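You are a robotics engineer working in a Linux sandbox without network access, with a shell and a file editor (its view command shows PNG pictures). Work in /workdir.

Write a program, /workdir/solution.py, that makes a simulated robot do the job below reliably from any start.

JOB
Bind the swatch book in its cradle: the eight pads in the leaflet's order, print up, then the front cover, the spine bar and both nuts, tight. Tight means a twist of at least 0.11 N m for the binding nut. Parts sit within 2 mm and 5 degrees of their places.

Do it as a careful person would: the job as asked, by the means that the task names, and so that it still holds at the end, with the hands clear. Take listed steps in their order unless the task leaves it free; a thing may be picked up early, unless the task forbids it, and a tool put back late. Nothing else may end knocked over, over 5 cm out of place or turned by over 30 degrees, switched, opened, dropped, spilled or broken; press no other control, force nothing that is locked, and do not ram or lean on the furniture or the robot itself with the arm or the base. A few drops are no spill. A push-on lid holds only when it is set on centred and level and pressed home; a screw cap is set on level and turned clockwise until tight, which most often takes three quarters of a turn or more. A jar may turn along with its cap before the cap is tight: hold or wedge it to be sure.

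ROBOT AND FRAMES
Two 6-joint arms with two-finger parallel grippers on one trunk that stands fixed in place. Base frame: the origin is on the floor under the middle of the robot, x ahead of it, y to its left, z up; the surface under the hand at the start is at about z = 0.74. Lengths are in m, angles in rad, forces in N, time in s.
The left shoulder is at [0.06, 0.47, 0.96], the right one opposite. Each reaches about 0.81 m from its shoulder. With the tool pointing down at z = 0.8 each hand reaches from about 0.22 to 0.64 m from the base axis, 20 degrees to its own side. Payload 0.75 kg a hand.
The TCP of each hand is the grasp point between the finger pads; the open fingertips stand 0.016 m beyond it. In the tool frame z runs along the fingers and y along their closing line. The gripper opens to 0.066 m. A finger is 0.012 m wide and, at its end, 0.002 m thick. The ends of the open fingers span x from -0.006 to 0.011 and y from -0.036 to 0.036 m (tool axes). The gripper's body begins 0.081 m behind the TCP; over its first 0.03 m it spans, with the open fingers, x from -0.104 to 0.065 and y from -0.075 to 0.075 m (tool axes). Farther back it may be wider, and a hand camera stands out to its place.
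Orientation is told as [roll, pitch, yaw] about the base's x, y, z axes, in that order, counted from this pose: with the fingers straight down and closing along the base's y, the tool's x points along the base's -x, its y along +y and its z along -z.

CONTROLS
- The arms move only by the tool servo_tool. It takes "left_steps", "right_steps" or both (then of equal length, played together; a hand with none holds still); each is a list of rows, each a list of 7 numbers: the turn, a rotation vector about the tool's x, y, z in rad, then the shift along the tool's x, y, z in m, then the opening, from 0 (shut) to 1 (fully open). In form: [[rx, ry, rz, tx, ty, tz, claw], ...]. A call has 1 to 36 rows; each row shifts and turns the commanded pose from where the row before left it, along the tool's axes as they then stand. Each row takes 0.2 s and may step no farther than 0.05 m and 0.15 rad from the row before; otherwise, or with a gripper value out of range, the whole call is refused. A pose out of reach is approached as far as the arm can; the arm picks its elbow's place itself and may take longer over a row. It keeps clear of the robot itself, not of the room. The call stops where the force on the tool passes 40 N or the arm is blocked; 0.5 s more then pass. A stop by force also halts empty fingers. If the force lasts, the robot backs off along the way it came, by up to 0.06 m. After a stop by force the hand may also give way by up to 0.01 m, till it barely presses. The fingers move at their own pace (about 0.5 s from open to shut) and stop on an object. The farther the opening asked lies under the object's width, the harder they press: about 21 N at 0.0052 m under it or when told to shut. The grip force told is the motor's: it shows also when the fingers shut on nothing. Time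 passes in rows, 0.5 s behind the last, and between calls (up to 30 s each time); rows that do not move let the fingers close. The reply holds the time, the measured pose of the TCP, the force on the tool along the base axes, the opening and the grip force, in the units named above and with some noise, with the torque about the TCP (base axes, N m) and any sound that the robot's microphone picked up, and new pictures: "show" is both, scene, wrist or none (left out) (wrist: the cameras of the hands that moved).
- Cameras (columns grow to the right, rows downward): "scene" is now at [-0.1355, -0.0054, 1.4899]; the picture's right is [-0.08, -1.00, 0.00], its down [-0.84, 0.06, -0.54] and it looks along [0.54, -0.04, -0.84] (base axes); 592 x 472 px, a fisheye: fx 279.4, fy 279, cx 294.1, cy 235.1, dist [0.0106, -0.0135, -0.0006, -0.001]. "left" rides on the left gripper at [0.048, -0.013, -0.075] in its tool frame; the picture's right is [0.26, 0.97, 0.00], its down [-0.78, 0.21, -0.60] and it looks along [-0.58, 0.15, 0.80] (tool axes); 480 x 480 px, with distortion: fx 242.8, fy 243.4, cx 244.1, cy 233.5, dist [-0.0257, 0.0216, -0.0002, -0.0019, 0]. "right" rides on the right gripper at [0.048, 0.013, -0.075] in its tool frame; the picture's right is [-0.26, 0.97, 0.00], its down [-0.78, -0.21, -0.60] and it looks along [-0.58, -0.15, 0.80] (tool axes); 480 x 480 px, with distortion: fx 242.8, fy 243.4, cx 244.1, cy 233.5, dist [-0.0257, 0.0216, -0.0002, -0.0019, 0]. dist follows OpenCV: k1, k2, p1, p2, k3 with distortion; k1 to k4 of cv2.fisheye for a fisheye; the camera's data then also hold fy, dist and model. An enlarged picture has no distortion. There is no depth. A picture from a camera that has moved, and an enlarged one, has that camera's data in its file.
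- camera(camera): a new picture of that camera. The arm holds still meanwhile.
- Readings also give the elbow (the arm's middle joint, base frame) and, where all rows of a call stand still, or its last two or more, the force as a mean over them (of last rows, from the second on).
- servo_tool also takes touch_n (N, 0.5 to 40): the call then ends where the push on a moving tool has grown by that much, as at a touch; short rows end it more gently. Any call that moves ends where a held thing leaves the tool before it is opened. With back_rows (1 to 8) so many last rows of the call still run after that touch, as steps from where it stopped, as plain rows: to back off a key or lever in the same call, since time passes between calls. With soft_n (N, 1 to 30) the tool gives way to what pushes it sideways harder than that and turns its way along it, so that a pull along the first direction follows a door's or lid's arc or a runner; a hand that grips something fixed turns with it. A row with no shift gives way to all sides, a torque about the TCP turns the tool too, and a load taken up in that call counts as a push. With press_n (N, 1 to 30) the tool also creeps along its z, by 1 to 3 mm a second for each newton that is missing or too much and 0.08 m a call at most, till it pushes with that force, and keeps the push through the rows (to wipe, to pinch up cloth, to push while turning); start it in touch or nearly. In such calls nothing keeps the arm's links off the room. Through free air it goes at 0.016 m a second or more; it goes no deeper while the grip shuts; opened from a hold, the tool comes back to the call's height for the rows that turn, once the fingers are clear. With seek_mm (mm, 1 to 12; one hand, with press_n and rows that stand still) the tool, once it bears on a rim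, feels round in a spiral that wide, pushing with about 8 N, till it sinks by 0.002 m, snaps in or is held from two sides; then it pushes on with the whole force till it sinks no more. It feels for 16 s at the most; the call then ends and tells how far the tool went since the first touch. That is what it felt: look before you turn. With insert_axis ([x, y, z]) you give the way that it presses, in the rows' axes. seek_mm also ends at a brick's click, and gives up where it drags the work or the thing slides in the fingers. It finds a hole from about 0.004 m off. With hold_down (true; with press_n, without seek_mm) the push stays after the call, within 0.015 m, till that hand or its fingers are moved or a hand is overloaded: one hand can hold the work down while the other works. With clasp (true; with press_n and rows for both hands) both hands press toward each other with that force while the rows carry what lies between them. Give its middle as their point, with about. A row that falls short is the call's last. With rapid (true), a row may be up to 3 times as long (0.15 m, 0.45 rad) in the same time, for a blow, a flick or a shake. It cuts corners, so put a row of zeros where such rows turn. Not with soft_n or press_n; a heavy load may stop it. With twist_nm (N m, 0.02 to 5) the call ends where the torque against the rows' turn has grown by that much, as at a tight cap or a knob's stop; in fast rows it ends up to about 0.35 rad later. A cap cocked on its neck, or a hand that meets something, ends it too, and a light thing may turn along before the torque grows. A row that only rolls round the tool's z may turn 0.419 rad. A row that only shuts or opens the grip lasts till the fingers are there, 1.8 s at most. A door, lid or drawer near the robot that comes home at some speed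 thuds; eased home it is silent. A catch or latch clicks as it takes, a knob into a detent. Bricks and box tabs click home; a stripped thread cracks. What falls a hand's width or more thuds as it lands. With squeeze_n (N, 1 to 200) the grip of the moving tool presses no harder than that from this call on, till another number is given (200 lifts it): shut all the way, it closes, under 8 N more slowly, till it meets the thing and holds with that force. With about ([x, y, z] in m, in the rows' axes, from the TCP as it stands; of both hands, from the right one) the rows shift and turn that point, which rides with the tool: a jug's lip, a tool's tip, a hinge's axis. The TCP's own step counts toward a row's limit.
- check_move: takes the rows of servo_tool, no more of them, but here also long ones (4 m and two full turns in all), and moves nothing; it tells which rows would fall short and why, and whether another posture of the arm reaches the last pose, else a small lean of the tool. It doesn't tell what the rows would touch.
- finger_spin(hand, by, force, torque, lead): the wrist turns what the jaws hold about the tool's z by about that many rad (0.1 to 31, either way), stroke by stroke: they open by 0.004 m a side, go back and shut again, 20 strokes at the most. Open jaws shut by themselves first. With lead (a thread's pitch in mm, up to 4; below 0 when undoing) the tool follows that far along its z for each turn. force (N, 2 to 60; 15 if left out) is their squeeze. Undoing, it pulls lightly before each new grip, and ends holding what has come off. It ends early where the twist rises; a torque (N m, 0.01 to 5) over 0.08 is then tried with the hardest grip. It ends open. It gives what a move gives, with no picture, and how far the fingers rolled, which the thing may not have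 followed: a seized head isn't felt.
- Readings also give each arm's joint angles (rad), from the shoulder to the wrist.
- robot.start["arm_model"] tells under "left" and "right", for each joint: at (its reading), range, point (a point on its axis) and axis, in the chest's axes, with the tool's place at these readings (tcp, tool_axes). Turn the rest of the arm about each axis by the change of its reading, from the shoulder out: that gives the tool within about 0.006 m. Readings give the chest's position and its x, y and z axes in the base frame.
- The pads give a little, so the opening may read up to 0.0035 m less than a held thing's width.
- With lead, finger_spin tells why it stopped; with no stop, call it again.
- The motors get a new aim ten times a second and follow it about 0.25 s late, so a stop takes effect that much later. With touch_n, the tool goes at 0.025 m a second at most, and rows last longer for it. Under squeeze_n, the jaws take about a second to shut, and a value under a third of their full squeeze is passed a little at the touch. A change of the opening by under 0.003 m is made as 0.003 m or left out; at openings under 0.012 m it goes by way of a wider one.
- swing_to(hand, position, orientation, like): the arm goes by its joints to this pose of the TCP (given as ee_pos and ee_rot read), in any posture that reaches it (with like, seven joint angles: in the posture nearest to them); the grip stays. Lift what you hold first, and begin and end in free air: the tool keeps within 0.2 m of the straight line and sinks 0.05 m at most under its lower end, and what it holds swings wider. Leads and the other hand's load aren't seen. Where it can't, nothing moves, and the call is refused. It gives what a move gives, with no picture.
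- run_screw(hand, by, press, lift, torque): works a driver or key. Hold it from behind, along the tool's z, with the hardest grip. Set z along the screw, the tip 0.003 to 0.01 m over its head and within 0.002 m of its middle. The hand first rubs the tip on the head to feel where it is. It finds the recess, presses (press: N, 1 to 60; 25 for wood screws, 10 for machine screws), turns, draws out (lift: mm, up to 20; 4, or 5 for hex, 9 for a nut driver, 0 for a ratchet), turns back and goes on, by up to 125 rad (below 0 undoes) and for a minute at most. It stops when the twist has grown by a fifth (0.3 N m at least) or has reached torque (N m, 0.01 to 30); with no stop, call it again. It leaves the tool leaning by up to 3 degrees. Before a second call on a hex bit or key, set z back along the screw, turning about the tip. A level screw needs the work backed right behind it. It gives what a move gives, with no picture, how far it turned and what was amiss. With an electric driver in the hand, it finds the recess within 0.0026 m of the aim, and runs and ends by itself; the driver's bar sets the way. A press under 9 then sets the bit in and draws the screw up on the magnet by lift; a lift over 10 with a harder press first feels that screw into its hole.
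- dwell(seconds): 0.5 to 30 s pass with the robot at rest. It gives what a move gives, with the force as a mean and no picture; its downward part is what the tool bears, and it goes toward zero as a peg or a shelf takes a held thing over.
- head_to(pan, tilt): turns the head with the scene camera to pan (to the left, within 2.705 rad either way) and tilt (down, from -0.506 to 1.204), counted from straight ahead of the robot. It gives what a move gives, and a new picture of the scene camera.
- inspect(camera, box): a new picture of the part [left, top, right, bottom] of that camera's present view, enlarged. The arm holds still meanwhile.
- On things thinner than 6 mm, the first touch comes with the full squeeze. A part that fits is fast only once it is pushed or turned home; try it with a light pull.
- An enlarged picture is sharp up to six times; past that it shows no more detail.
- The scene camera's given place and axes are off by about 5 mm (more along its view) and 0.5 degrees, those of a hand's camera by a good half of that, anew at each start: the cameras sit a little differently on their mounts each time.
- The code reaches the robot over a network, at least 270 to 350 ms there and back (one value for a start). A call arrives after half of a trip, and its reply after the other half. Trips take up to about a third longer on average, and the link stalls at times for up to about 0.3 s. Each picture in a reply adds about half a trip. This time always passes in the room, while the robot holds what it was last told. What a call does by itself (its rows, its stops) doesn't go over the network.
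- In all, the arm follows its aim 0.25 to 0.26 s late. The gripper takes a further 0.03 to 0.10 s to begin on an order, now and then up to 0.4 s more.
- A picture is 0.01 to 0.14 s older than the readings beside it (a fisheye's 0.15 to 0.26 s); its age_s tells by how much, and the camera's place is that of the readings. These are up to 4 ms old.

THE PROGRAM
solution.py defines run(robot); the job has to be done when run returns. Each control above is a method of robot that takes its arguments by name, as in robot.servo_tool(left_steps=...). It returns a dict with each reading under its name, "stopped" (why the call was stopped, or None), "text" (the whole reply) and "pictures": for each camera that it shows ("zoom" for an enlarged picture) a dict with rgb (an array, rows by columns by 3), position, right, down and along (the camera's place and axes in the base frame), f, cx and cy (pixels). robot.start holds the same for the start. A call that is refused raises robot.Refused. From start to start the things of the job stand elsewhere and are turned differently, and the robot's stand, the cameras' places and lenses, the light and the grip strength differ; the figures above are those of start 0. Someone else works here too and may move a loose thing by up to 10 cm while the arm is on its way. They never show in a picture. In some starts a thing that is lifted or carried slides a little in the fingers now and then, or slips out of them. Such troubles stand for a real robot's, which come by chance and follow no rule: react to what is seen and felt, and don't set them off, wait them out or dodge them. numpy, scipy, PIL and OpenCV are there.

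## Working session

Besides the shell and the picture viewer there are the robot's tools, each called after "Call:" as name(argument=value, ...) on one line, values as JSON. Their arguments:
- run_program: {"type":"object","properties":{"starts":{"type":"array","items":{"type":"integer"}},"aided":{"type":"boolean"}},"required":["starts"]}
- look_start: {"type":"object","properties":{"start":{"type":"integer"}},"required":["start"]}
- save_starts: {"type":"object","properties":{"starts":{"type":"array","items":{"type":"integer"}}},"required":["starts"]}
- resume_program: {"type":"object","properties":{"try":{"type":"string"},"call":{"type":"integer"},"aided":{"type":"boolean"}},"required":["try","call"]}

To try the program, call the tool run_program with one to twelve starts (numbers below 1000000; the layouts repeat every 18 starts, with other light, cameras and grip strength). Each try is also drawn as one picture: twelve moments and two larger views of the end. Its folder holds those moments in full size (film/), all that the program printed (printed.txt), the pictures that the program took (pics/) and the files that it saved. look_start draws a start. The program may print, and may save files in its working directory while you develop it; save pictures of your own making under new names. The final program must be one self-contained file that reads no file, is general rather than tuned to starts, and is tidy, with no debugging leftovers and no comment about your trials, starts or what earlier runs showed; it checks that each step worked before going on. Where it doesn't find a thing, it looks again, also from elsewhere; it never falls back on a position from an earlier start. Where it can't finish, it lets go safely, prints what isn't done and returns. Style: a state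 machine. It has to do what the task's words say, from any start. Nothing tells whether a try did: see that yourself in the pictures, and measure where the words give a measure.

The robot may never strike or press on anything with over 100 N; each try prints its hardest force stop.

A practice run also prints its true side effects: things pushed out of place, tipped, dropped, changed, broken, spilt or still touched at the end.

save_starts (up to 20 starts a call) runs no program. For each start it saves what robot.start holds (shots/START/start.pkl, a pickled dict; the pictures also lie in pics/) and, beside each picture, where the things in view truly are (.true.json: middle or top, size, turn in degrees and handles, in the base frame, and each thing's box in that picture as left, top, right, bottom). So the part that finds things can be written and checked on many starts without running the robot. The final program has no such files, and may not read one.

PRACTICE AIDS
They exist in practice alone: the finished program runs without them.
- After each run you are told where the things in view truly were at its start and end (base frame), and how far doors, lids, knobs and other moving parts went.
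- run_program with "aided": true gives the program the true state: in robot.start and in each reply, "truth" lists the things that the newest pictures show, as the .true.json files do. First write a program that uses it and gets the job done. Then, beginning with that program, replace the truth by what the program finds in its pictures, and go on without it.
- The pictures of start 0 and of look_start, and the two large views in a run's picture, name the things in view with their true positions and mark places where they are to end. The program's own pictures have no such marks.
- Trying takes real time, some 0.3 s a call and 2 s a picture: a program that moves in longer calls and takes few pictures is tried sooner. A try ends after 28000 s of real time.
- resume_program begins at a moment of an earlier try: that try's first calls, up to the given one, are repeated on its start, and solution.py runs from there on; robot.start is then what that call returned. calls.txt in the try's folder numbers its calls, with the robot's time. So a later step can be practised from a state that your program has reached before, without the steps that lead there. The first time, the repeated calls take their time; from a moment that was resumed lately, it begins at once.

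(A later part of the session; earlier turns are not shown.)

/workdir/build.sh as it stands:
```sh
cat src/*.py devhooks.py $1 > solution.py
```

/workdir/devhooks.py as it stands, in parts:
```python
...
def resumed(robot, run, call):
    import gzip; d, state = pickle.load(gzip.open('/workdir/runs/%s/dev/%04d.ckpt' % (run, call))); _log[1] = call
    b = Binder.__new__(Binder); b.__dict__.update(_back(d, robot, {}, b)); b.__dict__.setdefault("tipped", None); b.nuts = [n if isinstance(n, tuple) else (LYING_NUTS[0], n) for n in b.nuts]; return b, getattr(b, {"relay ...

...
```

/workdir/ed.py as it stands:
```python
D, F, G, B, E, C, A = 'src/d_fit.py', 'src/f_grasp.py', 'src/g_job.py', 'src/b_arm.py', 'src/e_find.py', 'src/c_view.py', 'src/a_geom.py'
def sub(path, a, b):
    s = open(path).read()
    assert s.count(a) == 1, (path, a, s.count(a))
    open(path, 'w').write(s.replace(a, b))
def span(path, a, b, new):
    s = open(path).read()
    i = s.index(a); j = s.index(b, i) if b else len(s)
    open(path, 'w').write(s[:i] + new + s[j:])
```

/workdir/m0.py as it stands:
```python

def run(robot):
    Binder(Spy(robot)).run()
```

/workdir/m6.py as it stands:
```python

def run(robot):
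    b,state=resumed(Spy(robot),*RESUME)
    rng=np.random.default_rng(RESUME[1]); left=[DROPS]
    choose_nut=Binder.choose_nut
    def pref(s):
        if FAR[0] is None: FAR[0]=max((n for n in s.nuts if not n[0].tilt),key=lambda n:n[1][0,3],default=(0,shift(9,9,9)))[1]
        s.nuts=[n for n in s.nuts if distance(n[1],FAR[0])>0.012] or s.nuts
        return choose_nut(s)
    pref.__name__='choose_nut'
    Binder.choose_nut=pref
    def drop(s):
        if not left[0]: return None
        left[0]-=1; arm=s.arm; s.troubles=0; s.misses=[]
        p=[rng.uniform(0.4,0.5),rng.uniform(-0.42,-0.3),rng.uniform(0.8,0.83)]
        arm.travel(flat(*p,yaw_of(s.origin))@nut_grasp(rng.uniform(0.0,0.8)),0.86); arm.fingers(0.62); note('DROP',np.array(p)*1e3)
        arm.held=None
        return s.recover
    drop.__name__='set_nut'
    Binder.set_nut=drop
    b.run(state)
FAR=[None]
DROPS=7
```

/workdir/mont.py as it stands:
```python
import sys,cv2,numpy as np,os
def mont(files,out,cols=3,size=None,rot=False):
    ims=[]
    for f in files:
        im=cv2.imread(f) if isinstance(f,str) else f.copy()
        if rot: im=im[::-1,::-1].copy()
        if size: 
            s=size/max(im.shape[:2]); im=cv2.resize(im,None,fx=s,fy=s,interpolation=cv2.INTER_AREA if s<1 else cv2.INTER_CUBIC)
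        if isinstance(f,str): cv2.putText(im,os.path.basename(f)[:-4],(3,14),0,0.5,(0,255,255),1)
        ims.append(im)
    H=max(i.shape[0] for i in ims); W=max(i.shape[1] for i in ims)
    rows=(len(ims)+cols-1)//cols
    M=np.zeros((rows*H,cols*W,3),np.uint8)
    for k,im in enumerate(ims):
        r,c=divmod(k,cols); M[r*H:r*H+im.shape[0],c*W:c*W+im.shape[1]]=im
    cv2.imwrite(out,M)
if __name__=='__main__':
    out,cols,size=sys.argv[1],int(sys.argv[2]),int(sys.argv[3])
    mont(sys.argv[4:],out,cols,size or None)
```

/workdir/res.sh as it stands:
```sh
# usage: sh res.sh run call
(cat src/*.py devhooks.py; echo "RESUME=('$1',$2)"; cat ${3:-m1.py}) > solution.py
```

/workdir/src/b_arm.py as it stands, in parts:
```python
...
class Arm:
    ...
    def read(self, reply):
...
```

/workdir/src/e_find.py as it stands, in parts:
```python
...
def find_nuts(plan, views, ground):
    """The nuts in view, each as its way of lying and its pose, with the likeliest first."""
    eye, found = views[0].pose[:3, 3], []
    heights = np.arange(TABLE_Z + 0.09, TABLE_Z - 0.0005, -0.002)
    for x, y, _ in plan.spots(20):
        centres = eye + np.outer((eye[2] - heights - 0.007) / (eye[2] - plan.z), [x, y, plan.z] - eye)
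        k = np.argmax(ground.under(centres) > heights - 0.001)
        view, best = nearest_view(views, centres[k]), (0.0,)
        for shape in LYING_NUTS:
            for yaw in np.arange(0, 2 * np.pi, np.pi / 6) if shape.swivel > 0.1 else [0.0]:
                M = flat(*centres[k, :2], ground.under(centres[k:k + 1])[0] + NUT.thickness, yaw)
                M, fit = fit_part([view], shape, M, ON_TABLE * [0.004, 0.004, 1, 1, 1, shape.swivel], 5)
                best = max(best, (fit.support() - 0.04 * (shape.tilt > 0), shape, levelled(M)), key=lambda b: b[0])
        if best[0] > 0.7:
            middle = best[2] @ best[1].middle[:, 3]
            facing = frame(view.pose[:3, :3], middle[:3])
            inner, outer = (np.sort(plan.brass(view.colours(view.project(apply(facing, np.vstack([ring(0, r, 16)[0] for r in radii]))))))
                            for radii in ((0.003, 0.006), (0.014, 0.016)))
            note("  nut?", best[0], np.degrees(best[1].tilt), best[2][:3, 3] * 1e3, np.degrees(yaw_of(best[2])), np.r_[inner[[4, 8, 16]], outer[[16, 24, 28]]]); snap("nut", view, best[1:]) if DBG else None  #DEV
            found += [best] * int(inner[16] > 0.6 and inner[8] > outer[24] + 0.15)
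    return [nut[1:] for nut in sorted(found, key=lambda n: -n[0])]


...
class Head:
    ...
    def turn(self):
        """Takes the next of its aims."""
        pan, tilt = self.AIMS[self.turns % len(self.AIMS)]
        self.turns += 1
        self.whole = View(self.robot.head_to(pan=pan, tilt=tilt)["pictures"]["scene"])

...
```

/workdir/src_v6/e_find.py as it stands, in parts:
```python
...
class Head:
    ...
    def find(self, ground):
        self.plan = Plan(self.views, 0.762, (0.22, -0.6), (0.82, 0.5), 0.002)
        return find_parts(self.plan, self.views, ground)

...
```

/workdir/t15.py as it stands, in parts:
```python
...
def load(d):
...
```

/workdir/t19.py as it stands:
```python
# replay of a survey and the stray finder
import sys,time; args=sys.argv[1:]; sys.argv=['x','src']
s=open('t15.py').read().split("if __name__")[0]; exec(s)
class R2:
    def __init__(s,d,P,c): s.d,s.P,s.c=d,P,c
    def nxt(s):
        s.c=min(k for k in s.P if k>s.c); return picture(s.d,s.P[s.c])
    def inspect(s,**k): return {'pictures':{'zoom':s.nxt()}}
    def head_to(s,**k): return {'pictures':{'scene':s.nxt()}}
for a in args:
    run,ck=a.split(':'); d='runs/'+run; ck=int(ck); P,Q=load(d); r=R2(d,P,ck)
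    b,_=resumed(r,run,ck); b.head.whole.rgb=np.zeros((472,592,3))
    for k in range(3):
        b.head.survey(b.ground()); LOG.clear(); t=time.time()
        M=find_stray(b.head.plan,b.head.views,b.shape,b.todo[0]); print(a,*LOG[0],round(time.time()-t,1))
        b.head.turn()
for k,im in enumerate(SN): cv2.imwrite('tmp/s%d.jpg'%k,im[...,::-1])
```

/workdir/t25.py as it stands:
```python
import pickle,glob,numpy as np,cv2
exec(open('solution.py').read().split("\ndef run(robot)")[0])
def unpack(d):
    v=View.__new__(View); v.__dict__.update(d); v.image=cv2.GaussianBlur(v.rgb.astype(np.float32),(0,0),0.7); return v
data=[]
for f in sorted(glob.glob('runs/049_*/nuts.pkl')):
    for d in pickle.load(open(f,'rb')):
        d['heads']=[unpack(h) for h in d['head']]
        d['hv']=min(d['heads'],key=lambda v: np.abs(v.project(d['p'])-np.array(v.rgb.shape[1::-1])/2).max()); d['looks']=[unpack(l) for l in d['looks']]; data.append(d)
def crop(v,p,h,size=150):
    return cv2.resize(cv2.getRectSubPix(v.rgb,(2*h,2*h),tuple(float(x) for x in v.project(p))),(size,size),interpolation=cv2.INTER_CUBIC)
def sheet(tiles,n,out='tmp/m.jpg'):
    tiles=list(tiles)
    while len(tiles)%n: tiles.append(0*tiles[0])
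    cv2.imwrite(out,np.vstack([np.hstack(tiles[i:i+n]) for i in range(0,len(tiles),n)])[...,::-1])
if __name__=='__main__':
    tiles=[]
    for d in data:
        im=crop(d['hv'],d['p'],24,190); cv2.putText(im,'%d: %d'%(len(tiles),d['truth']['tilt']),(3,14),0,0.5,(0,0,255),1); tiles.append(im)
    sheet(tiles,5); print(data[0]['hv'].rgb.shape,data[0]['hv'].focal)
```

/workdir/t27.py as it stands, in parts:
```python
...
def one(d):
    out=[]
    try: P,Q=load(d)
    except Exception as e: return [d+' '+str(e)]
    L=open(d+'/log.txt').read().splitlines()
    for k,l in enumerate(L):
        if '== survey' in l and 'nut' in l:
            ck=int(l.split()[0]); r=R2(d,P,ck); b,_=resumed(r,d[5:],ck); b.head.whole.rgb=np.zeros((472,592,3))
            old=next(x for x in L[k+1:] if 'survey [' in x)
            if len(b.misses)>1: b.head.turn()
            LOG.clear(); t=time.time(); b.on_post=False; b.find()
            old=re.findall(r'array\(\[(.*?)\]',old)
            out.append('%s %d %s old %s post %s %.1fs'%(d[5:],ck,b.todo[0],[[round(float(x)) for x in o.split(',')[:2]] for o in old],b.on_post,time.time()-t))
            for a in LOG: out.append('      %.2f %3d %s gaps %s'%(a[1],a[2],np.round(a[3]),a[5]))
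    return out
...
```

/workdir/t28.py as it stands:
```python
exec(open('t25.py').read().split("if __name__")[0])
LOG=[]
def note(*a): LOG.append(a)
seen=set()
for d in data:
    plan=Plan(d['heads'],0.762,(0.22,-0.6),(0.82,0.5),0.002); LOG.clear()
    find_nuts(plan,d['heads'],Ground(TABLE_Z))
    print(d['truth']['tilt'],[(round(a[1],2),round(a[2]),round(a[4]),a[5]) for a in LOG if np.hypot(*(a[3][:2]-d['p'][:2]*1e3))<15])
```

```bash
cd /workdir; grep -v "hover\|sink\|dip\|practise\|stroke \[" runs/051_start98/log.txt | grep -v "nut? 0.7" | cut -c1-210 | head -190
```

```text
 366 == set_nut ['first nut'] t=0 real=600
 368 held right [-0.03  0.01 -0.01  0.12 -0.49  0.  ] 1  None
 369 book right [-0.89  0.55  1.2   0.08 -2.22 -9.95  0.18  0.26 -0.18  0.01 -0.58 -2.78] [1.0, 0.7142857142857143] [0.8571428571428571]
 376 touch -3.064
 380 held right [ 0.01 -0.02 -0.01  0.05 -0.29  0.  ] 0.9333  None
 381 book right [ 1.31 -0.42 -1.22  0.85 -1.06  4.24 -0.06  0.26  0.12 -0.55  0.72 -2.84] [1.0, 0.8085106382978723] [0.7142857142857143]
 391 TRIAL right 2.721 [-0.18 -0.21 -2.52] 1.846
 394 == screw ['first nut'] t=871 real=758
 394 stroke plan left 1.863 [ 40. -48. -96.]
 397 book left [ 0.42 -0.36  0.34 -0.49  0.12 -0.96 -0.2   0.2  -0.09 -0.18  0.03  0.12] [1.0, 0.7534246575342466] []
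 399 nut left [ 1.4   0.74 -0.04  0.19 -0.63 -0.  ] 0.8472  None
 401 nut left [-0.24  0.37 -0.06  1.46  0.19  0.  ] 0.8403  None
 403 nut left [-1.04 -0.14 -0.09  1.8  -2.23  0.  ] 0.9097  None
 405 nut left [ 0.17 -0.02 -0.13  3.6   0.86 -0.  ] 0.9097  None
 619 == choose_nut ['second nut'] t=1420 real=2217
 619 nut plan 0.0004083 right True [33. 70. 70.]
 619 == pick ['second nut'] t=1420 real=2218
 622 above right [-0.74  0.22 -0.02 -0.04  0.01  0.  ] 1  [254.28 254.29 197.65]
 625 down right [ 0.49 -0.22 -0.05 -0.07  0.05  0.  ] 1  None
 627 at grasp [-0.29 -1.78 -0.77 -0.36 13.51 -2.03]
 628 width 0.0179
 630 held right [ 0.1   1.93 -0.06 -0.12  0.45  0.  ] 1  None
 630 == set_nut ['second nut'] t=1446 real=2234
 632 DROP [ 414.33 -345.96  800.77]
 632 == recover ['second nut'] t=1452 real=2239
 634 == survey ['second nut'] t=1455 real=2241
 638   nut? 0.9448 180 [ 406.03 -374.69  751.94] 5.067e-09 [0.82 0.85 0.99 0.   0.01 0.01]
 638   nut? 0.9677 0 [535.42  35.88 820.32] 4.642e-09 [0.78 0.8  0.84 0.   0.01 0.02]
 638   nut? 0.8194 90 [491.66 -22.99 820.63] 83.22 [0.17 0.33 0.39 0.01 0.4  0.49]
 638   nut? 0.835 90 [501.77 -28.26 820.37] 92.03 [0.42 0.45 0.54 0.01 0.32 0.42]
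 638 survey [] {'back': [0.516, -0.015, 0.766]} [(np.float64(3.141592653589793), array([ 406.03, -374.69,  751.94]))]
 638 == choose_nut ['second nut'] t=1458 real=2248
 638 == choose_tipped ['second nut'] t=1458 real=2248
 638 tipped plan 8.829 right [180.   -35.   120.32  80.  ]
 638 == pick ['second nut'] t=1458 real=2248
 640 above right [-1.68 -0.13 -0.03 -0.16 -0.38  0.  ] 0.97  [135.54 114.19  49.82]
 642 down right [ 1.02 -0.1  -0.18 -0.13 -0.46  0.  ] 0.9306  None
 645 at grasp [-0.94 -0.1   0.06 -2.78 -2.02 -6.22]
 646 width 0.0179
 647 == relay ['second nut'] t=1480 real=2262
 655 == survey ['second nut'] t=1503 real=2283
 659   nut? 0.9839 0 [535.41  35.87 820.33] 9.09e-09 [0.79 0.81 0.85 0.   0.01 0.02]
 659   nut? 0.9287 90 [316.12 -49.34 770.53] 80.21 [0.44 0.5  0.75 0.38 0.4  0.4 ]
 659   nut? 0.835 90 [501.89   1.17 820.46] -95.62 [0.41 0.46 0.56 0.01 0.14 0.36]
 659   nut? 0.8388 47 [501.17 -26.14 820.41] 2.525 [0.32 0.45 0.54 0.   0.25 0.47]
 659 survey ['nut'] {'back': [0.516, -0.015, 0.766]} []
 663   nut? 0.9839 0 [535.57  36.6  820.25] 8.319e-09 [0.78 0.79 0.84 0.   0.01 0.02]
 663   nut? 0.8506 90 [316.75 -48.41 770.49] 79.59 [0.44 0.49 0.72 0.39 0.41 0.41]
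 663   nut? 0.8111 47 [419.16 507.41 752.17] 76.39 [0.72 0.76 0.8  0.79 0.82 0.84]
 663   nut? 0.8662 90 [502.19   0.86 820.36] -93.99 [0.42 0.47 0.54 0.01 0.29 0.42]
 663 survey ['nut'] {'back': [0.516, -0.015, 0.766]} []
 667   nut? 0.9839 0 [535.84  35.75 820.28] 1.635e-08 [0.78 0.79 0.84 0.   0.01 0.02]
 667   nut? 0.8975 90 [316.42 -49.71 770.51] 80.44 [0.42 0.51 0.75 0.39 0.4  0.41]
 667   nut? 0.8506 90 [501.92   0.75 820.42] -94.69 [0.43 0.47 0.57 0.01 0.33 0.47]
 667   nut? 0.8506 90 [502.03 -28.32 820.37] 95.01 [0.42 0.48 0.55 0.01 0.38 0.46]
 667 survey ['nut'] {'back': [0.516, -0.015, 0.766]} []
 668 TROUBLE not found: nut
 669 == recover ['second nut'] t=1524 real=2309
 669 == survey ['second nut'] t=1524 real=2309
 672   nut? 1 0 [535.45  35.83 820.31] 1.009e-08 [0.79 0.81 0.84 0.   0.01 0.02]
 672   nut? 0.8975 90 [316.04 -49.4  770.48] 79.8 [0.43 0.5  0.72 0.39 0.4  0.41]
 672 survey ['nut'] {'back': [0.516, -0.015, 0.766]} []
 676   nut? 0.9839 0 [535.59  36.63 820.23] 3.45e-09 [0.78 0.8  0.86 0.   0.01 0.02]
 676   nut? 0.9131 90 [316.86 -48.5  770.59] 80.4 [0.45 0.5  0.72 0.39 0.41 0.41]
 676   nut? 0.8424 47 [419.21 507.33 752.18] 76.87 [0.71 0.76 0.79 0.79 0.83 0.9 ]
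 676   nut? 0.835 90 [502.26   2.49 820.44] 97.03 [0.43 0.48 0.56 0.01 0.29 0.46]
 676   nut? 0.8662 90 [501.94 -27.   820.35] 91.37 [0.44 0.49 0.55 0.01 0.31 0.39]
 676 survey ['nut'] {'back': [0.516, -0.015, 0.766]} []
 680   nut? 0.9677 0 [535.89  35.68 820.28] 1.18e-08 [0.78 0.79 0.83 0.   0.01 0.02]
 680   nut? 0.8037 90 [311.27 -52.6  770.39] -96.85 [0.43 0.58 0.81 0.39 0.47 0.61]
 680   nut? 0.8662 90 [501.89 -28.93 820.35] 89.59 [0.43 0.48 0.52 0.   0.39 0.46]
 680   nut? 0.835 90 [501.88   0.53 820.46] -95.22 [0.39 0.47 0.55 0.01 0.34 0.46]
 680 survey ['nut'] {'back': [0.516, -0.015, 0.766]} []
 681 TROUBLE not found: nut
 682 == recover ['second nut'] t=1541 real=2334
 682 == survey ['second nut'] t=1541 real=2334
 685   nut? 0.9677 0 [535.5   35.84 820.32] 6.855e-09 [0.79 0.81 0.83 0.   0.01 0.02]
 685   nut? 0.8037 90 [492.15 -28.61 820.57] 90.88 [0.23 0.33 0.43 0.   0.28 0.42]
 685   nut? 0.9287 90 [316.09 -49.39 770.45] 79.99 [0.43 0.49 0.73 0.38 0.4  0.42]
 685   nut? 0.8194 90 [501.76   1.04 820.51] -84.54 [0.43 0.44 0.58 0.01 0.14 0.36]
 685   nut? 0.835 90 [501.64 -28.79 820.41] -88.03 [0.4  0.46 0.53 0.   0.32 0.43]
 685 survey ['nut'] {'back': [0.516, -0.015, 0.766]} []
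 689   nut? 0.9839 0 [535.43  36.55 820.26] 9.285e-09 [0.79 0.8  0.84 0.   0.01 0.02]
 689   nut? 0.8819 90 [316.5  -48.45 770.54] 80.73 [0.44 0.51 0.78 0.39 0.4  0.41]
 689   nut? 0.835 90 [501.99 -27.29 820.37] 87.3 [0.46 0.48 0.54 0.   0.32 0.36]
 689 survey ['nut'] {'back': [0.516, -0.015, 0.766]} []
 693   nut? 0.9516 0 [535.86  35.75 820.29] 1.654e-08 [0.78 0.81 0.83 0.   0.01 0.02]
 693   nut? 0.8975 90 [316.5  -49.62 770.49] 79.54 [0.44 0.48 0.77 0.39 0.41 0.41]
 693   nut? 0.8037 90 [501.93 -25.83 820.43] -88.14 [0.3  0.47 0.52 0.01 0.39 0.49]
 693   nut? 0.8819 90 [501.94   0.6  820.42] -94.22 [0.43 0.47 0.56 0.01 0.34 0.45]
 693 survey ['nut'] {'back': [0.516, -0.015, 0.766]} []
 694 TROUBLE not found: nut
 695 == recover ['second nut'] t=1558 real=2357
 695 == survey ['second nut'] t=1558 real=2357
 698   nut? 0.9516 0 [535.54  35.93 820.32] 1.313e-08 [0.79 0.81 0.85 0.   0.01 0.03]
 698   nut? 0.8085 47 [492.   -13.65 820.69] 174.4 [0.12 0.31 0.4  0.01 0.49 0.56]
 698   nut? 0.96 90 [315.82 -49.33 770.55] 79.55 [0.44 0.5  0.72 0.38 0.4  0.41]
 698   nut? 0.8021 47 [415.   510.82 752.11] 57.71 [0.76 0.78 0.79 0.81 0.83 0.87]
 698   nut? 0.835 90 [501.91   1.07 820.47] -83.71 [0.42 0.45 0.57 0.01 0.14 0.37]
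 698   nut? 0.8194 90 [501.75 -28.15 820.39] 92.49 [0.41 0.46 0.55 0.01 0.31 0.42]
 698 survey ['nut'] {'back': [0.516, -0.015, 0.766]} []
 702   nut? 0.9839 0 [535.45  36.56 820.27] 1.239e-08 [0.78 0.79 0.83 0.01 0.01 0.02]
 702   nut? 0.8975 90 [316.73 -48.52 770.58] 80.4 [0.44 0.49 0.75 0.38 0.4  0.42]
 702   nut? 0.8323 47 [419.42 507.03 752.18] 76.57 [0.72 0.76 0.8  0.8  0.81 0.86]
 702   nut? 0.8194 90 [502.29   0.01 820.38] -89.26 [0.42 0.48 0.53 0.   0.28 0.43]
 702   nut? 0.8194 47 [501.57 -25.07 820.37] 3.465 [0.4  0.45 0.54 0.   0.25 0.39]
 702 survey ['nut'] {'back': [0.516, -0.015, 0.766]} []
 706   nut? 0.9677 0 [535.78  35.74 820.27] 6.629e-09 [0.78 0.8  0.84 0.   0.01 0.02]
 706   nut? 0.9287 90 [316.37 -49.49 770.52] 80.01 [0.45 0.48 0.75 0.38 0.4  0.41]
 706   nut? 0.8194 90 [491.88 -15.58 820.64] -86.78 [0.25 0.31 0.4  0.02 0.45 0.57]
 706   nut? 0.8819 90 [502.11   0.46 820.42] 89.5 [0.42 0.46 0.56 0.   0.34 0.46]
 706 survey ['nut'] {'back': [0.516, -0.015, 0.766]} []
 707 TROUBLE not found: nut
 708 == recover ['second nut'] t=1575 real=2380
 708 == survey ['second nut'] t=1575 real=2380
 711   nut? 0.9677 0 [535.45  35.82 820.32] 5.644e-09 [0.79 0.8  0.83 0.   0.02 0.02]
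 711   nut? 0.8037 90 [315.94 -49.37 770.6 ] 82.56 [0.43 0.48 0.7  0.39 0.4  0.41]
 711   nut? 0.835 90 [502.1    1.85 820.35] -91.64 [0.4  0.46 0.56 0.01 0.18 0.37]
 711   nut? 0.8506 90 [501.81 -25.35 820.42] -79.13 [0.31 0.46 0.53 0.   0.32 0.42]
 711 survey ['nut'] {'back': [0.516, -0.015, 0.766]} []
 715   nut? 0.9839 0 [535.5   36.57 820.27] 5.75e-09 [0.77 0.8  0.84 0.   0.01 0.02]
 715   nut? 0.8236 180 [488.93 -24.47 820.37] -7.161e-09 [0.   0.   0.02 0.41 0.56 0.74]
 715   nut? 0.9444 90 [316.29 -48.31 770.4 ] 80.14 [0.45 0.53 0.76 0.39 0.4  0.41]
 715   nut? 0.8119 47 [416.06 511.13 752.22] -22.18 [0.77 0.78 0.8  0.72 0.8  0.83]
 715   nut? 0.8037 90 [501.94   0.82 820.42] -95.1 [0.4  0.5  0.55 0.   0.3  0.43]
 715   nut? 0.8506 90 [502.   -27.1  820.37] 89.59 [0.45 0.48 0.55 0.01 0.32 0.39]
 715 survey ['nut'] {'back': [0.516, -0.015, 0.766]} []
 719   nut? 0.9677 0 [535.77  35.73 820.29] 1.415e-08 [0.77 0.79 0.84 0.   0.   0.02]
 719   nut? 0.8662 90 [316.49 -49.59 770.45] 80.1 [0.45 0.48 0.74 0.38 0.4  0.41]
 719   nut? 0.8662 90 [501.93   0.7  820.44] -94.97 [0.41 0.48 0.57 0.   0.33 0.46]
 719   nut? 0.8194 90 [501.87 -28.7  820.37] 90.08 [0.42 0.47 0.52 0.   0.38 0.47]
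 719 survey ['nut'] {'back': [0.516, -0.015, 0.766]} []
 720 TROUBLE not found: nut
 721 == recover ['second nut'] t=1591 real=2401
 721 == survey ['second nut'] t=1591 real=2401
 724   nut? 0.9677 0 [535.46  35.84 820.3 ] 1.201e-08 [0.78 0.79 0.84 0.   0.01 0.02]
 724   nut? 0.9287 90 [315.8  -49.43 770.5 ] 80.26 [0.45 0.48 0.73 0.38 0.4  0.41]
 724   nut? 0.8662 90 [501.97  -0.94 820.42] -88.5 [0.46 0.48 0.54 0.01 0.22 0.36]
 724   nut? 0.835 90 [501.98 -27.75 820.45] -81.43 [0.43 0.47 0.54 0.01 0.3  0.46]
 724 survey ['nut'] {'back': [0.516, -0.015, 0.766]} []
 728   nut? 0.9839 0 [535.09  36.38 820.36] 2.442e-09 [0.79 0.8  0.84 0.   0.01 0.01]
 728   nut? 0.9131 90 [316.16 -48.73 770.48] 79.8 [0.45 0.49 0.74 0.39 0.4  0.42]
 728   nut? 0.8468 47 [418.73 507.51 752.21] 75.64 [0.71 0.74 0.8  0.8  0.82 0.84]
 728   nut? 0.8662 90 [501.59 -27.84 820.38] -88.36 [0.46 0.47 0.52 0.01 0.3  0.37]
 728 survey ['nut'] {'back': [0.516, -0.015, 0.766]} []
 732   nut? 1 0 [535.82  35.68 820.29] 1.921e-08 [0.77 0.8  0.83 0.   0.01 0.02]
 732   nut? 0.8194 90 [314.99 -53.03 770.5 ] -98.22 [0.47 0.58 0.74 0.38 0.4  0.41]
 732   nut? 0.8662 90 [502.    0.6 820.4] -95.88 [0.43 0.47 0.57 0.01 0.33 0.46]
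 732   nut? 0.8194 90 [501.96 -26.03 820.46] -89.34 [0.28 0.44 0.52 0.   0.39 0.48]
 732 survey [] {'back': [0.516, -0.015, 0.766]} [(np.float64(1.5707963267948966), array([314.99, -53.03, 770.5 ]))]
 732 == choose_nut ['second nut'] t=1602 real=2420
 732 == choose_tipped ['second nut'] t=1602 real=2420
 732 tipped plan 1.952 right [ 90.   -25.   -98.22  70.  ]
 732 == pick ['second nut'] t=1602 real=2420
 736 above right [ -1.43   2.84  -0.03   0.04   0.11 153.31] 0.6038 * [137.62  88.7   21.35]
 736 TROUBLE the second nut isn't where it was
 737 == recover ['second nut'] t=1627 real=2433
 739 == survey ['second nut'] t=1631 real=2435
 745   nut? 0.9839 0 [535.86  35.67 820.28] 1.815e-08 [0.77 0.78 0.83 0.   0.01 0.02]
 745   nut? 0.9287 90 [316.26 -49.6  770.51] 79.8 [0.45 0.51 0.76 0.38 0.4  0.41]
 745   nut? 0.8037 90 [501.96 -28.46 820.36] 93.59 [0.4  0.47 0.55 0.01 0.39 0.43]
 745   nut? 0.8506 90 [502.06   0.68 820.4 ] -95.71 [0.43 0.47 0.57 0.   0.34 0.46]
 745 survey ['nut'] {'back': [0.516, -0.015, 0.766]} []
 749   nut? 0.9677 0 [535.51  35.88 820.29] 8.607e-09 [0.78 0.79 0.85 0.   0.01 0.02]
 749   nut? 0.9287 90 [316.05 -49.4  770.52] 79.86 [0.45 0.5  0.75 0.39 0.4  0.41]
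 749   nut? 0.8662 90 [501.66   1.13 820.52] -85.45 [0.41 0.45 0.57 0.   0.14 0.34]
 749   nut? 0.8662 90 [501.8  -27.88 820.42] -82.78 [0.42 0.45 0.54 0.   0.33 0.46]
 749 survey ['nut'] {'back': [0.516, -0.015, 0.766]} []
 753   nut? 0.9839 0 [535.49  36.48 820.27] 7.473e-09 [0.78 0.79 0.82 0.   0.01 0.03]
 753   nut? 0.9131 90 [316.68 -48.54 770.55] 80.24 [0.47 0.5  0.73 0.39 0.4  0.41]
 753   nut? 0.88 90 [417.53 510.26 752.23] -31.47 [0.78 0.8  0.82 0.76 0.82 0.84]
 753 survey ['nut'] {'back': [0.516, -0.015, 0.766]} []
 754 TROUBLE not found: nut
 755 == give_up ['second nut'] t=1668 real=2466
```

```bash
cd /workdir && sed -i 's/np.r_\[inner\[\[4, 8, 16\]\], outer\[\[16, 24, 28\]\]\]/np.r_[inner[[8, 16, 20, 24, 28]], outer[[16, 24, 28]]]/' src/e_find.py && cat > t30.py <<'EOF'
import sys,time; args=sys.argv[1:]; sys.argv=['x','src']
exec(open('t19.py').read().split("for a in args")[0].split("sys.argv=['x','src']")[1])
from multiprocessing import Pool
def one(d):
    out=[]
    try: P,Q=load(d)
    except Exception as e: return []
    L=open(d+'/log.txt').read().splitlines(); n=0
    for k,l in enumerate(L):
        if '== survey' in l and 'nut' in l and n<3:
          try:
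            n+=1
            ck=int(l.split()[0]); r=R2(d,P,ck); b,_=resumed(r,d[5:],ck); b.head.whole.rgb=np.zeros((472,592,3))
            if len(b.misses)>1: b.head.turn()
            LOG.clear(); b.on_post=False; b.find()
            for a in LOG: out.append((d[5:],ck,a[1],a[2],a[3],a[5]))
          except Exception as e: pass
    return out
with Pool(2) as p: R=[x for o in p.map(one,args) for x in o]
import pickle; pickle.dump(R,open('tmp/nutc.pkl','wb'))
for x in sorted(R,key=lambda x:(x[4][2]>800,x[5][1])):
    if x[5][1]>0.45 and x[5][1]-x[5][6]>0.1 and not (x[3]==0 and x[2]>0.94): print(x[0],x[1],'%.2f %3d'%(x[2],x[3]),np.round(x[4]),x[5])
EOF
python t30.py runs/048_* runs/044_* runs/043_* runs/050_* runs/051_* 2>&1 | cut -c1-150 | tail -70; python t28.py | cut -c1-140
```

```text
048_start93 395 0.82  90 [594.  66. 819.] [0.45 0.52 0.54 0.56 0.61 0.   0.23 0.42]
043_start65 503 0.84  47 [607. -51. 821.] [0.44 0.52 0.54 0.56 0.6  0.01 0.28 0.4 ]
043_start70 762 0.82  90 [562.  74. 814.] [0.41 0.52 0.55 0.57 0.61 0.   0.24 0.41]
043_start55 631 0.88  90 [505.  64. 820.] [0.43 0.52 0.54 0.57 0.59 0.   0.14 0.35]
043_start55 611 0.83  90 [506.  64. 820.] [0.42 0.52 0.55 0.57 0.59 0.   0.12 0.34]
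044_start86 379 0.80  47 [508. -29. 820.] [0.43 0.52 0.56 0.59 0.63 0.   0.31 0.44]
043_start69 419 0.87  90 [600. -38. 820.] [0.42 0.52 0.57 0.58 0.6  0.   0.1  0.34]
043_start65 701 0.87  47 [602. -50. 825.] [0.44 0.52 0.54 0.56 0.6  0.01 0.3  0.42]
043_start66 353 0.80  90 [495.  55. 820.] [0.47 0.52 0.54 0.58 0.6  0.   0.26 0.4 ]
043_start54 776 0.91  90 [506. -96. 820.] [0.46 0.52 0.55 0.6  0.63 0.   0.18 0.35]
048_start101 1152 0.87  47 [612. -75. 823.] [0.44 0.52 0.58 0.59 0.65 0.   0.1  0.42]
048_start100 340 0.79  90 [513.  26. 818.] [0.47 0.52 0.54 0.58 0.64 0.   0.29 0.39]
048_start101 1152 0.91  47 [612. -49. 824.] [0.44 0.52 0.56 0.58 0.62 0.02 0.27 0.39]
043_start54 361 0.79  90 [507. -98. 819.] [0.43 0.52 0.55 0.62 0.65 0.   0.08 0.41]
043_start54 361 0.76  47 [ 505. -122.  818.] [0.44 0.53 0.55 0.58 0.65 0.   0.21 0.39]
048_start97 1026 0.82  90 [542. -71. 822.] [0.43 0.53 0.58 0.63 0.67 0.   0.27 0.43]
043_start71 594 0.88  90 [497. -30. 821.] [0.44 0.53 0.56 0.58 0.67 0.   0.29 0.39]
048_start101 412 0.91  47 [612. -54. 822.] [0.45 0.53 0.55 0.59 0.62 0.02 0.37 0.44]
048_start92 373 0.85  90 [548.  68. 820.] [0.44 0.53 0.58 0.61 0.64 0.   0.06 0.36]
043_start55 362 0.85  90 [505.  63. 820.] [0.43 0.53 0.55 0.57 0.59 0.   0.15 0.36]
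048_start98 353 0.80  90 [502. -29. 820.] [0.44 0.53 0.56 0.6  0.66 0.01 0.23 0.47]
048_start94 698 0.82  90 [552. -39. 820.] [0.46 0.53 0.56 0.59 0.63 0.   0.08 0.36]
043_start71 352 0.83  90 [496. -32. 821.] [0.42 0.53 0.55 0.59 0.66 0.   0.27 0.42]
048_start97 1026 0.87  90 [541. -44. 822.] [0.44 0.53 0.55 0.57 0.63 0.   0.15 0.32]
043_start66 816 0.77  90 [496.  29. 820.] [0.46 0.53 0.56 0.57 0.64 0.   0.29 0.43]
043_start65 745 0.79  90 [605. -77. 825.] [0.43 0.53 0.56 0.6  0.62 0.   0.22 0.47]
043_start65 701 0.87  90 [605. -48. 825.] [0.47 0.53 0.56 0.6  0.63 0.01 0.12 0.37]
044_start89 385 0.78  47 [505. -29. 821.] [0.48 0.53 0.56 0.58 0.63 0.   0.31 0.41]
043_start65 701 0.80  90 [605. -77. 825.] [0.43 0.54 0.57 0.58 0.62 0.01 0.2  0.46]
048_start92 373 0.85  90 [548.  38. 820.] [0.44 0.54 0.55 0.57 0.62 0.   0.27 0.42]
044_start79 420 0.79  47 [546. -78. 821.] [0.47 0.54 0.56 0.59 0.63 0.   0.26 0.48]
048_start91 347 0.80  90 [514.  24. 819.] [0.43 0.54 0.56 0.61 0.65 0.   0.25 0.5 ]
044_start79 420 0.85  47 [546. -53. 821.] [0.49 0.54 0.58 0.6  0.62 0.   0.18 0.38]
048_start99 364 0.82  90 [517. -20. 819.] [0.45 0.54 0.56 0.62 0.67 0.   0.33 0.49]
043_start66 792 0.85  90 [496.  59. 820.] [0.47 0.54 0.57 0.61 0.62 0.   0.16 0.39]
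043_start65 745 0.82  90 [605. -48. 825.] [0.47 0.54 0.56 0.58 0.62 0.02 0.14 0.37]
044_start82 446 0.88  90 [492.  32. 819.] [0.44 0.54 0.57 0.59 0.64 0.   0.31 0.4 ]
043_start71 343 0.79  47 [497. -30. 821.] [0.42 0.54 0.6  0.63 0.66 0.   0.31 0.44]
048_start97 363 0.82  47 [542. -72. 821.] [0.43 0.54 0.59 0.62 0.64 0.   0.3  0.41]
043_start66 816 0.82  90 [496.  59. 820.] [0.47 0.54 0.56 0.6  0.63 0.   0.15 0.39]
043_start54 756 0.79  90 [ 506. -123.  820.] [0.43 0.54 0.59 0.63 0.65 0.   0.24 0.44]
048_start91 347 0.71  90 [513.  54. 819.] [0.48 0.54 0.6  0.62 0.66 0.   0.18 0.42]
043_start58 396 0.77  90 [544. -50. 821.] [0.48 0.55 0.58 0.6  0.61 0.   0.13 0.42]
043_start66 353 0.82  90 [495.  29. 820.] [0.46 0.55 0.55 0.58 0.62 0.   0.3  0.42]
043_start66 792 0.80  90 [495.  30. 820.] [0.46 0.55 0.55 0.6  0.63 0.   0.26 0.43]
044_start80 360 0.83  90 [501.   2. 821.] [0.46 0.55 0.57 0.59 0.62 0.   0.17 0.36]
048_start94 698 0.77  47 [552. -67. 820.] [0.44 0.55 0.6  0.63 0.64 0.   0.3  0.47]
048_start100 340 0.80  90 [514.  55. 819.] [0.44 0.55 0.57 0.6  0.64 0.   0.17 0.38]
043_start58 866 0.79  90 [542. -73. 822.] [0.48 0.55 0.56 0.59 0.64 0.   0.19 0.44]
043_start54 756 0.86  90 [506. -94. 820.] [0.44 0.55 0.57 0.6  0.64 0.   0.15 0.34]
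048_start94 374 0.79  47 [551. -43. 821.] [0.46 0.55 0.56 0.6  0.65 0.   0.07 0.41]
044_start80 360 0.82  90 [501. -26. 821.] [0.45 0.55 0.56 0.58 0.65 0.   0.29 0.43]
048_start94 374 0.77  90 [550. -69. 821.] [0.44 0.55 0.58 0.62 0.68 0.   0.3  0.46]
043_start71 343 0.82  90 [497.  -2. 821.] [0.41 0.55 0.61 0.63 0.65 0.   0.12 0.35]
043_start58 846 0.79  90 [543. -77. 822.] [0.48 0.56 0.58 0.6  0.65 0.   0.24 0.49]
048_start90 368 0.79  90 [ 503. -119.  820.] [0.46 0.56 0.6  0.62 0.66 0.   0.32 0.48]
048_start101 412 0.87  90 [615. -77. 821.] [0.45 0.56 0.58 0.6  0.62 0.01 0.21 0.49]
043_start71 352 0.80  90 [497.  -2. 821.] [0.42 0.56 0.61 0.65 0.66 0.   0.12 0.32]
043_start62 442 0.79  90 [505. -21. 819.] [0.48 0.56 0.57 0.6  0.64 0.   0.25 0.46]
043_start71 594 0.83  90 [498.  -3. 821.] [0.46 0.56 0.57 0.61 0.63 0.   0.18 0.33]
043_start58 846 0.83  90 [543. -47. 822.] [0.48 0.56 0.58 0.59 0.63 0.01 0.14 0.39]
043_start58 866 0.87  90 [543. -47. 822.] [0.48 0.57 0.6  0.62 0.64 0.01 0.14 0.38]
044_start82 446 0.85  90 [492.  61. 819.] [0.44 0.57 0.59 0.63 0.64 0.   0.12 0.33]
043_start58 396 0.80  47 [544. -76. 821.] [0.46 0.57 0.59 0.61 0.66 0.   0.33 0.48]
043_start62 632 0.80  90 [504. -21. 820.] [0.47 0.57 0.59 0.61 0.64 0.   0.28 0.46]
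044_start89 385 0.90  90 [505.  -3. 821.] [0.47 0.58 0.61 0.62 0.64 0.   0.22 0.34]
048_start99 364 0.82  90 [517.   9. 819.] [0.46 0.58 0.6  0.62 0.66 0.   0.14 0.37]
043_start62 632 0.90  90 [503.   8. 820.] [0.48 0.58 0.59 0.61 0.64 0.   0.22 0.38]
043_start62 442 0.82  90 [505.   8. 819.] [0.46 0.58 0.6  0.61 0.63 0.   0.23 0.38]
048_start90 368 0.87  90 [503. -90. 820.] [0.45 0.59 0.6  0.63 0.65 0.   0.2  0.38]
90 [(np.float64(0.87), 90, -113, array([0.43, 0.46, 0.62, 0.  , 0.  , 0.  ], dtype=float32))]
180 [(np.float64(0.96), 180, 0, array([0.81, 0.85, 0.92, 0.  , 0.01, 0.01], dtype=float32))]
90 [(np.float64(0.93), 90, 7, array([0.75, 0.79, 0.85, 0.  , 0.01, 0.01], dtype=float32))]
0 [(np.float64(0.98), 0, 0, array([0.77, 0.82, 0.84, 0.  , 0.  , 0.01], dtype=float32))]
90 [(np.float64(0.84), 90, 67, array([0.72, 0.77, 0.81, 0.  , 0.  , 0.01], dtype=float32))]
0 [(np.float64(1.0), 0, 0, array([0.78, 0.82, 0.83, 0.  , 0.01, 0.01], dtype=float32))]
180 []
0 [(np.float64(0.95), 0, 0, array([0.77, 0.79, 0.81, 0.01, 0.01, 0.02], dtype=float32))]
180 [(np.float64(0.91), 180, 0, array([0.84, 0.87, 0.95, 0.  , 0.  , 0.01], dtype=float32))]
180 [(np.float64(0.91), 180, 0, array([0.8 , 0.84, 0.93, 0.01, 0.02, 0.02], dtype=float32))]
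180 [(np.float64(0.94), 180, 0, array([0.85, 0.86, 0.96, 0.01, 0.01, 0.02], dtype=float32))]
0 [(np.float64(0.94), 0, 0, array([0.77, 0.79, 0.82, 0.01, 0.01, 0.02], dtype=float32))]
47 [(np.float64(0.91), 47, 149, array([0.76, 0.78, 0.8 , 0.  , 0.01, 0.03], dtype=float32))]
47 []
90 [(np.float64(0.96), 90, 152, array([0.78, 0.8 , 0.82, 0.  , 0.  , 0.  ], dtype=float32))]
```

```bash
cd /workdir && ls runs/051_start98/dev | grep -v ckpt | tail -32 | tr '\n' ' '; ls runs/051_start98/pics | tail -5; python mont.py tmp/m.jpg 3 480 $(ls runs/051_start98/dev/* | grep -E "0640.*jpg|0642.*jpg|0736.*above")
```

```text
0638_015_plan.jpg 0640_016_above.jpg 0642_017_down.jpg 0659_018_plan.jpg 0663_019_plan.jpg 0667_020_plan.jpg 0669_021_trouble.jpg 0672_022_plan.jpg 0676_023_plan.jpg 0680_024_plan.jpg 0682_025_trouble.jpg 0685_026_plan.jpg 0689_027_plan.jpg 0693_028_plan.jpg 0695_029_trouble.jpg 0698_030_plan.jpg 0702_031_plan.jpg 0706_032_plan.jpg 0708_033_trouble.jpg 0711_034_plan.jpg 0715_035_plan.jpg 0719_036_plan.jpg 0721_037_trouble.jpg 0724_038_plan.jpg 0728_039_plan.jpg 0732_040_plan.jpg 0736_041_above.jpg 0737_042_trouble.jpg 0745_043_plan.jpg 0749_044_plan.jpg 0753_045_plan.jpg 0755_046_trouble.jpg 812_zoom.png
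813_scene.json
813_scene.png
814_zoom.json
814_zoom.png
```

View /workdir/tmp/m.jpg

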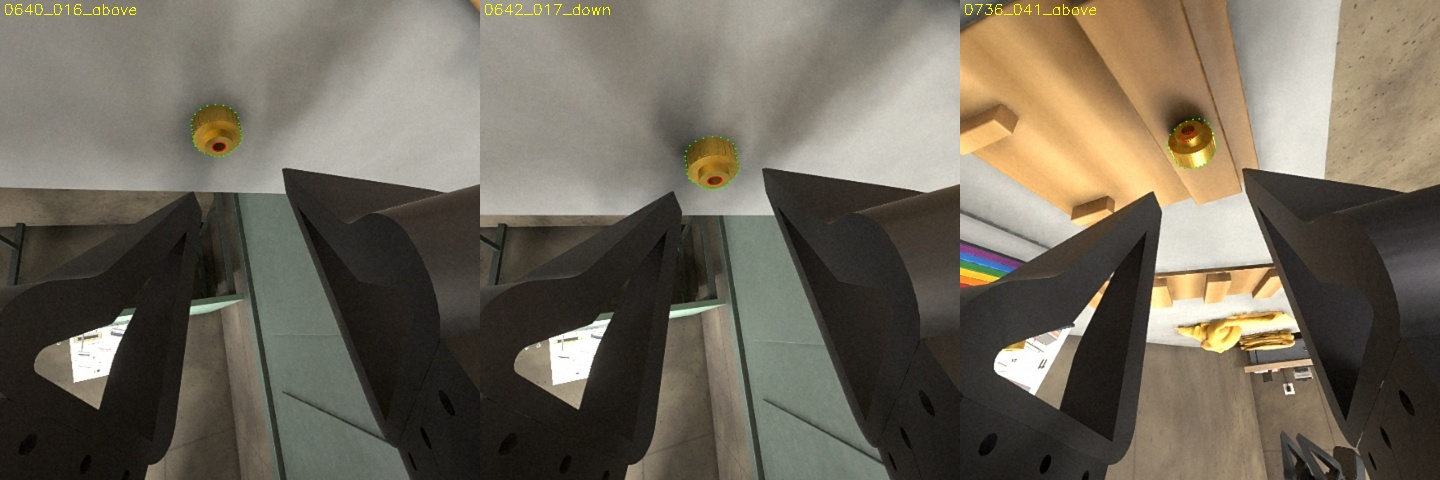

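```bash
cd /workdir && sh build.sh m0.py && python t28.py | cut -c1-140; python - <<'EOF'
import pickle,numpy as np
np.set_printoptions(precision=2,suppress=True)
R=pickle.load(open('tmp/nutc.pkl','rb'))
print(len(R))
for x in R:
    ok=x[5][3]>max(0.72,x[5][6]+0.25)
    up=x[3]==0 and x[2]>0.94
    if ok!=up or (not ok and x[5][3]>max(0.67,x[5][6]+0.12)): print(ok,x[0],x[1],'%.2f %3d'%(x[2],x[3]),np.round(x[4]),x[5])
print(min(x[5][3] for x in R if x[3]==0 and x[2]>0.94))
EOF
```

```text
90 [(np.float64(0.87), 90, -113, array([0.46, 0.62, 0.77, 0.81, 0.87, 0.  , 0.  , 0.  ], dtype=float32))]
180 [(np.float64(0.96), 180, 0, array([0.85, 0.92, 0.99, 1.03, 1.08, 0.  , 0.01, 0.01], dtype=float32))]
90 [(np.float64(0.93), 90, 7, array([0.79, 0.85, 0.9 , 0.95, 1.06, 0.  , 0.01, 0.01], dtype=float32))]
0 [(np.float64(0.98), 0, 0, array([0.82, 0.84, 0.85, 0.86, 1.18, 0.  , 0.  , 0.01], dtype=float32))]
90 [(np.float64(0.84), 90, 67, array([0.77, 0.81, 0.84, 0.88, 0.93, 0.  , 0.  , 0.01], dtype=float32))]
0 [(np.float64(1.0), 0, 0, array([0.82, 0.83, 0.84, 0.85, 1.07, 0.  , 0.01, 0.01], dtype=float32))]
180 []
0 [(np.float64(0.95), 0, 0, array([0.79, 0.81, 0.81, 0.82, 1.03, 0.01, 0.01, 0.02], dtype=float32))]
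180 [(np.float64(0.91), 180, 0, array([0.87, 0.95, 1.01, 1.06, 1.13, 0.  , 0.  , 0.01], dtype=float32))]
180 [(np.float64(0.91), 180, 0, array([0.84, 0.93, 0.97, 1.01, 1.11, 0.01, 0.02, 0.02], dtype=float32))]
180 [(np.float64(0.94), 180, 0, array([0.86, 0.96, 1.  , 1.06, 1.09, 0.01, 0.01, 0.02], dtype=float32))]
0 [(np.float64(0.94), 0, 0, array([0.79, 0.82, 0.82, 0.83, 1.05, 0.01, 0.01, 0.02], dtype=float32))]
47 [(np.float64(0.91), 47, 149, array([0.78, 0.8 , 0.81, 0.81, 0.82, 0.  , 0.01, 0.03], dtype=float32))]
47 []
90 [(np.float64(0.96), 90, 152, array([0.8 , 0.82, 0.83, 0.85, 1.07, 0.  , 0.  , 0.  ], dtype=float32))]
330
True 048_start101 1152 0.72  47 [612. -37. 786.] [0.18 0.88 1.01 1.13 1.16 0.   0.33 1.  ]
False 048_start97 1026 0.87  47 [375. 508. 752.] [0.78 0.87 0.9  0.91 0.93 0.74 0.79 0.83]
True 044_start79 514 0.82  90 [ 365. -368.  752.] [0.76 0.79 0.83 0.84 0.89 0.   0.01 0.01]
True 044_start79 514 0.76  47 [ 285. -154.  752.] [0.   0.45 0.62 1.   1.03 0.06 0.15 0.19]
True 044_start79 557 0.84  90 [ 365. -368.  752.] [0.75 0.79 0.82 0.83 0.88 0.   0.01 0.01]
True 044_start79 557 0.73  47 [ 286. -154.  752.] [0.   0.   0.74 0.95 1.04 0.04 0.14 0.18]
0.8207637
```

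```bash
cd /workdir && cat > e34.py <<'EOF'
from ed import *
sub(E,"found += [best] * int(inner[16] > 0.6 and inner[8] > outer[24] + 0.15)","found += [best] * int(inner[16] > 0.6 and inner[24] > max(0.72, outer[24] + 0.25))")
sub(E,"if best[0] > 0.7:\n            middle","if best[0] > 0.75:\n            middle")
EOF
PYTHONPATH=. python e34.py && sed -i 's/    b.run(state)/    b.run(getattr(b,state.__name__))/; s/default_rng(RESUME\[1\])/default_rng(RESUME[1]+1)/' m6.py && sh res.sh 048_start98 366 m6.py
```

```text
(no output)
```

Call:
resume_program(try="048_start98", call=366)

```text
start 98: the program ran to its end; ended at 1997 s after 416 calls; force stops 0; side effects: swatch nut1 on the floor; swatch nut0 is still touched; picture: runs/052_start98/film.png
truly, at the start (base frame, m): purple swatch pad middle [0.509, -0.257, 0.76], turned -99.0 degrees; blue swatch pad middle [0.398, 0.227, 0.76], turned -113.0 degrees; green swatch pad middle [0.552, 0.161, 0.76], turned -113.0 degrees; yellow swatch pad middle [0.343, -0.231, 0.76], turned -99.0 degrees; orange swatch pad middle [0.32, 0.26, 0.76], turned -113.0 degrees; red swatch pad middle [0.592, -0.269, 0.76], turned -99.0 degrees; pink swatch pad middle [0.475, 0.194, 0.76], turned -113.0 degrees; white swatch pad middle [0.426, -0.244, 0.76], turned -99.0 degrees; front cover middle [0.321, -0.045, 0.759], turned -92.0 degrees; spine bar middle [0.406, -0.048, 0.759], turned -92.0 degrees; binding nut middle [0.431, -0.389, 0.746], turned -83.0 degrees; binding nut middle [0.51, -0.371, 0.746], turned 97.0 degrees; cover rest middle [0.361, -0.046, 0.749], turned -92.0 degrees; pad rest middle [0.467, -0.25, 0.749], turned -99.0 degrees; back cover middle [0.518, -0.01, 0.791], turned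 -90.0 degrees; pad rest middle [0.436, 0.211, 0.749], turned -113.0 degrees
truly, at the end (base frame, m): red swatch pad middle [0.517, -0.01, 0.792], turned -90.0 degrees; front cover middle [0.517, -0.01, 0.806], turned -90.0 degrees; spine bar middle [0.534, -0.009, 0.809], turned -90.0 degrees; binding nut middle [0.32, -0.043, 0.783], turned -23.0 degrees; cover rest middle [0.36, -0.043, 0.749], turned -92.0 degrees; pad rest middle [0.467, -0.25, 0.749], turned -99.0 degrees; pad rest middle [0.436, 0.211, 0.749], turned -113.0 degrees; leaflet middle [0.744, 0.007, 0.873], turned -91.0 degrees
```

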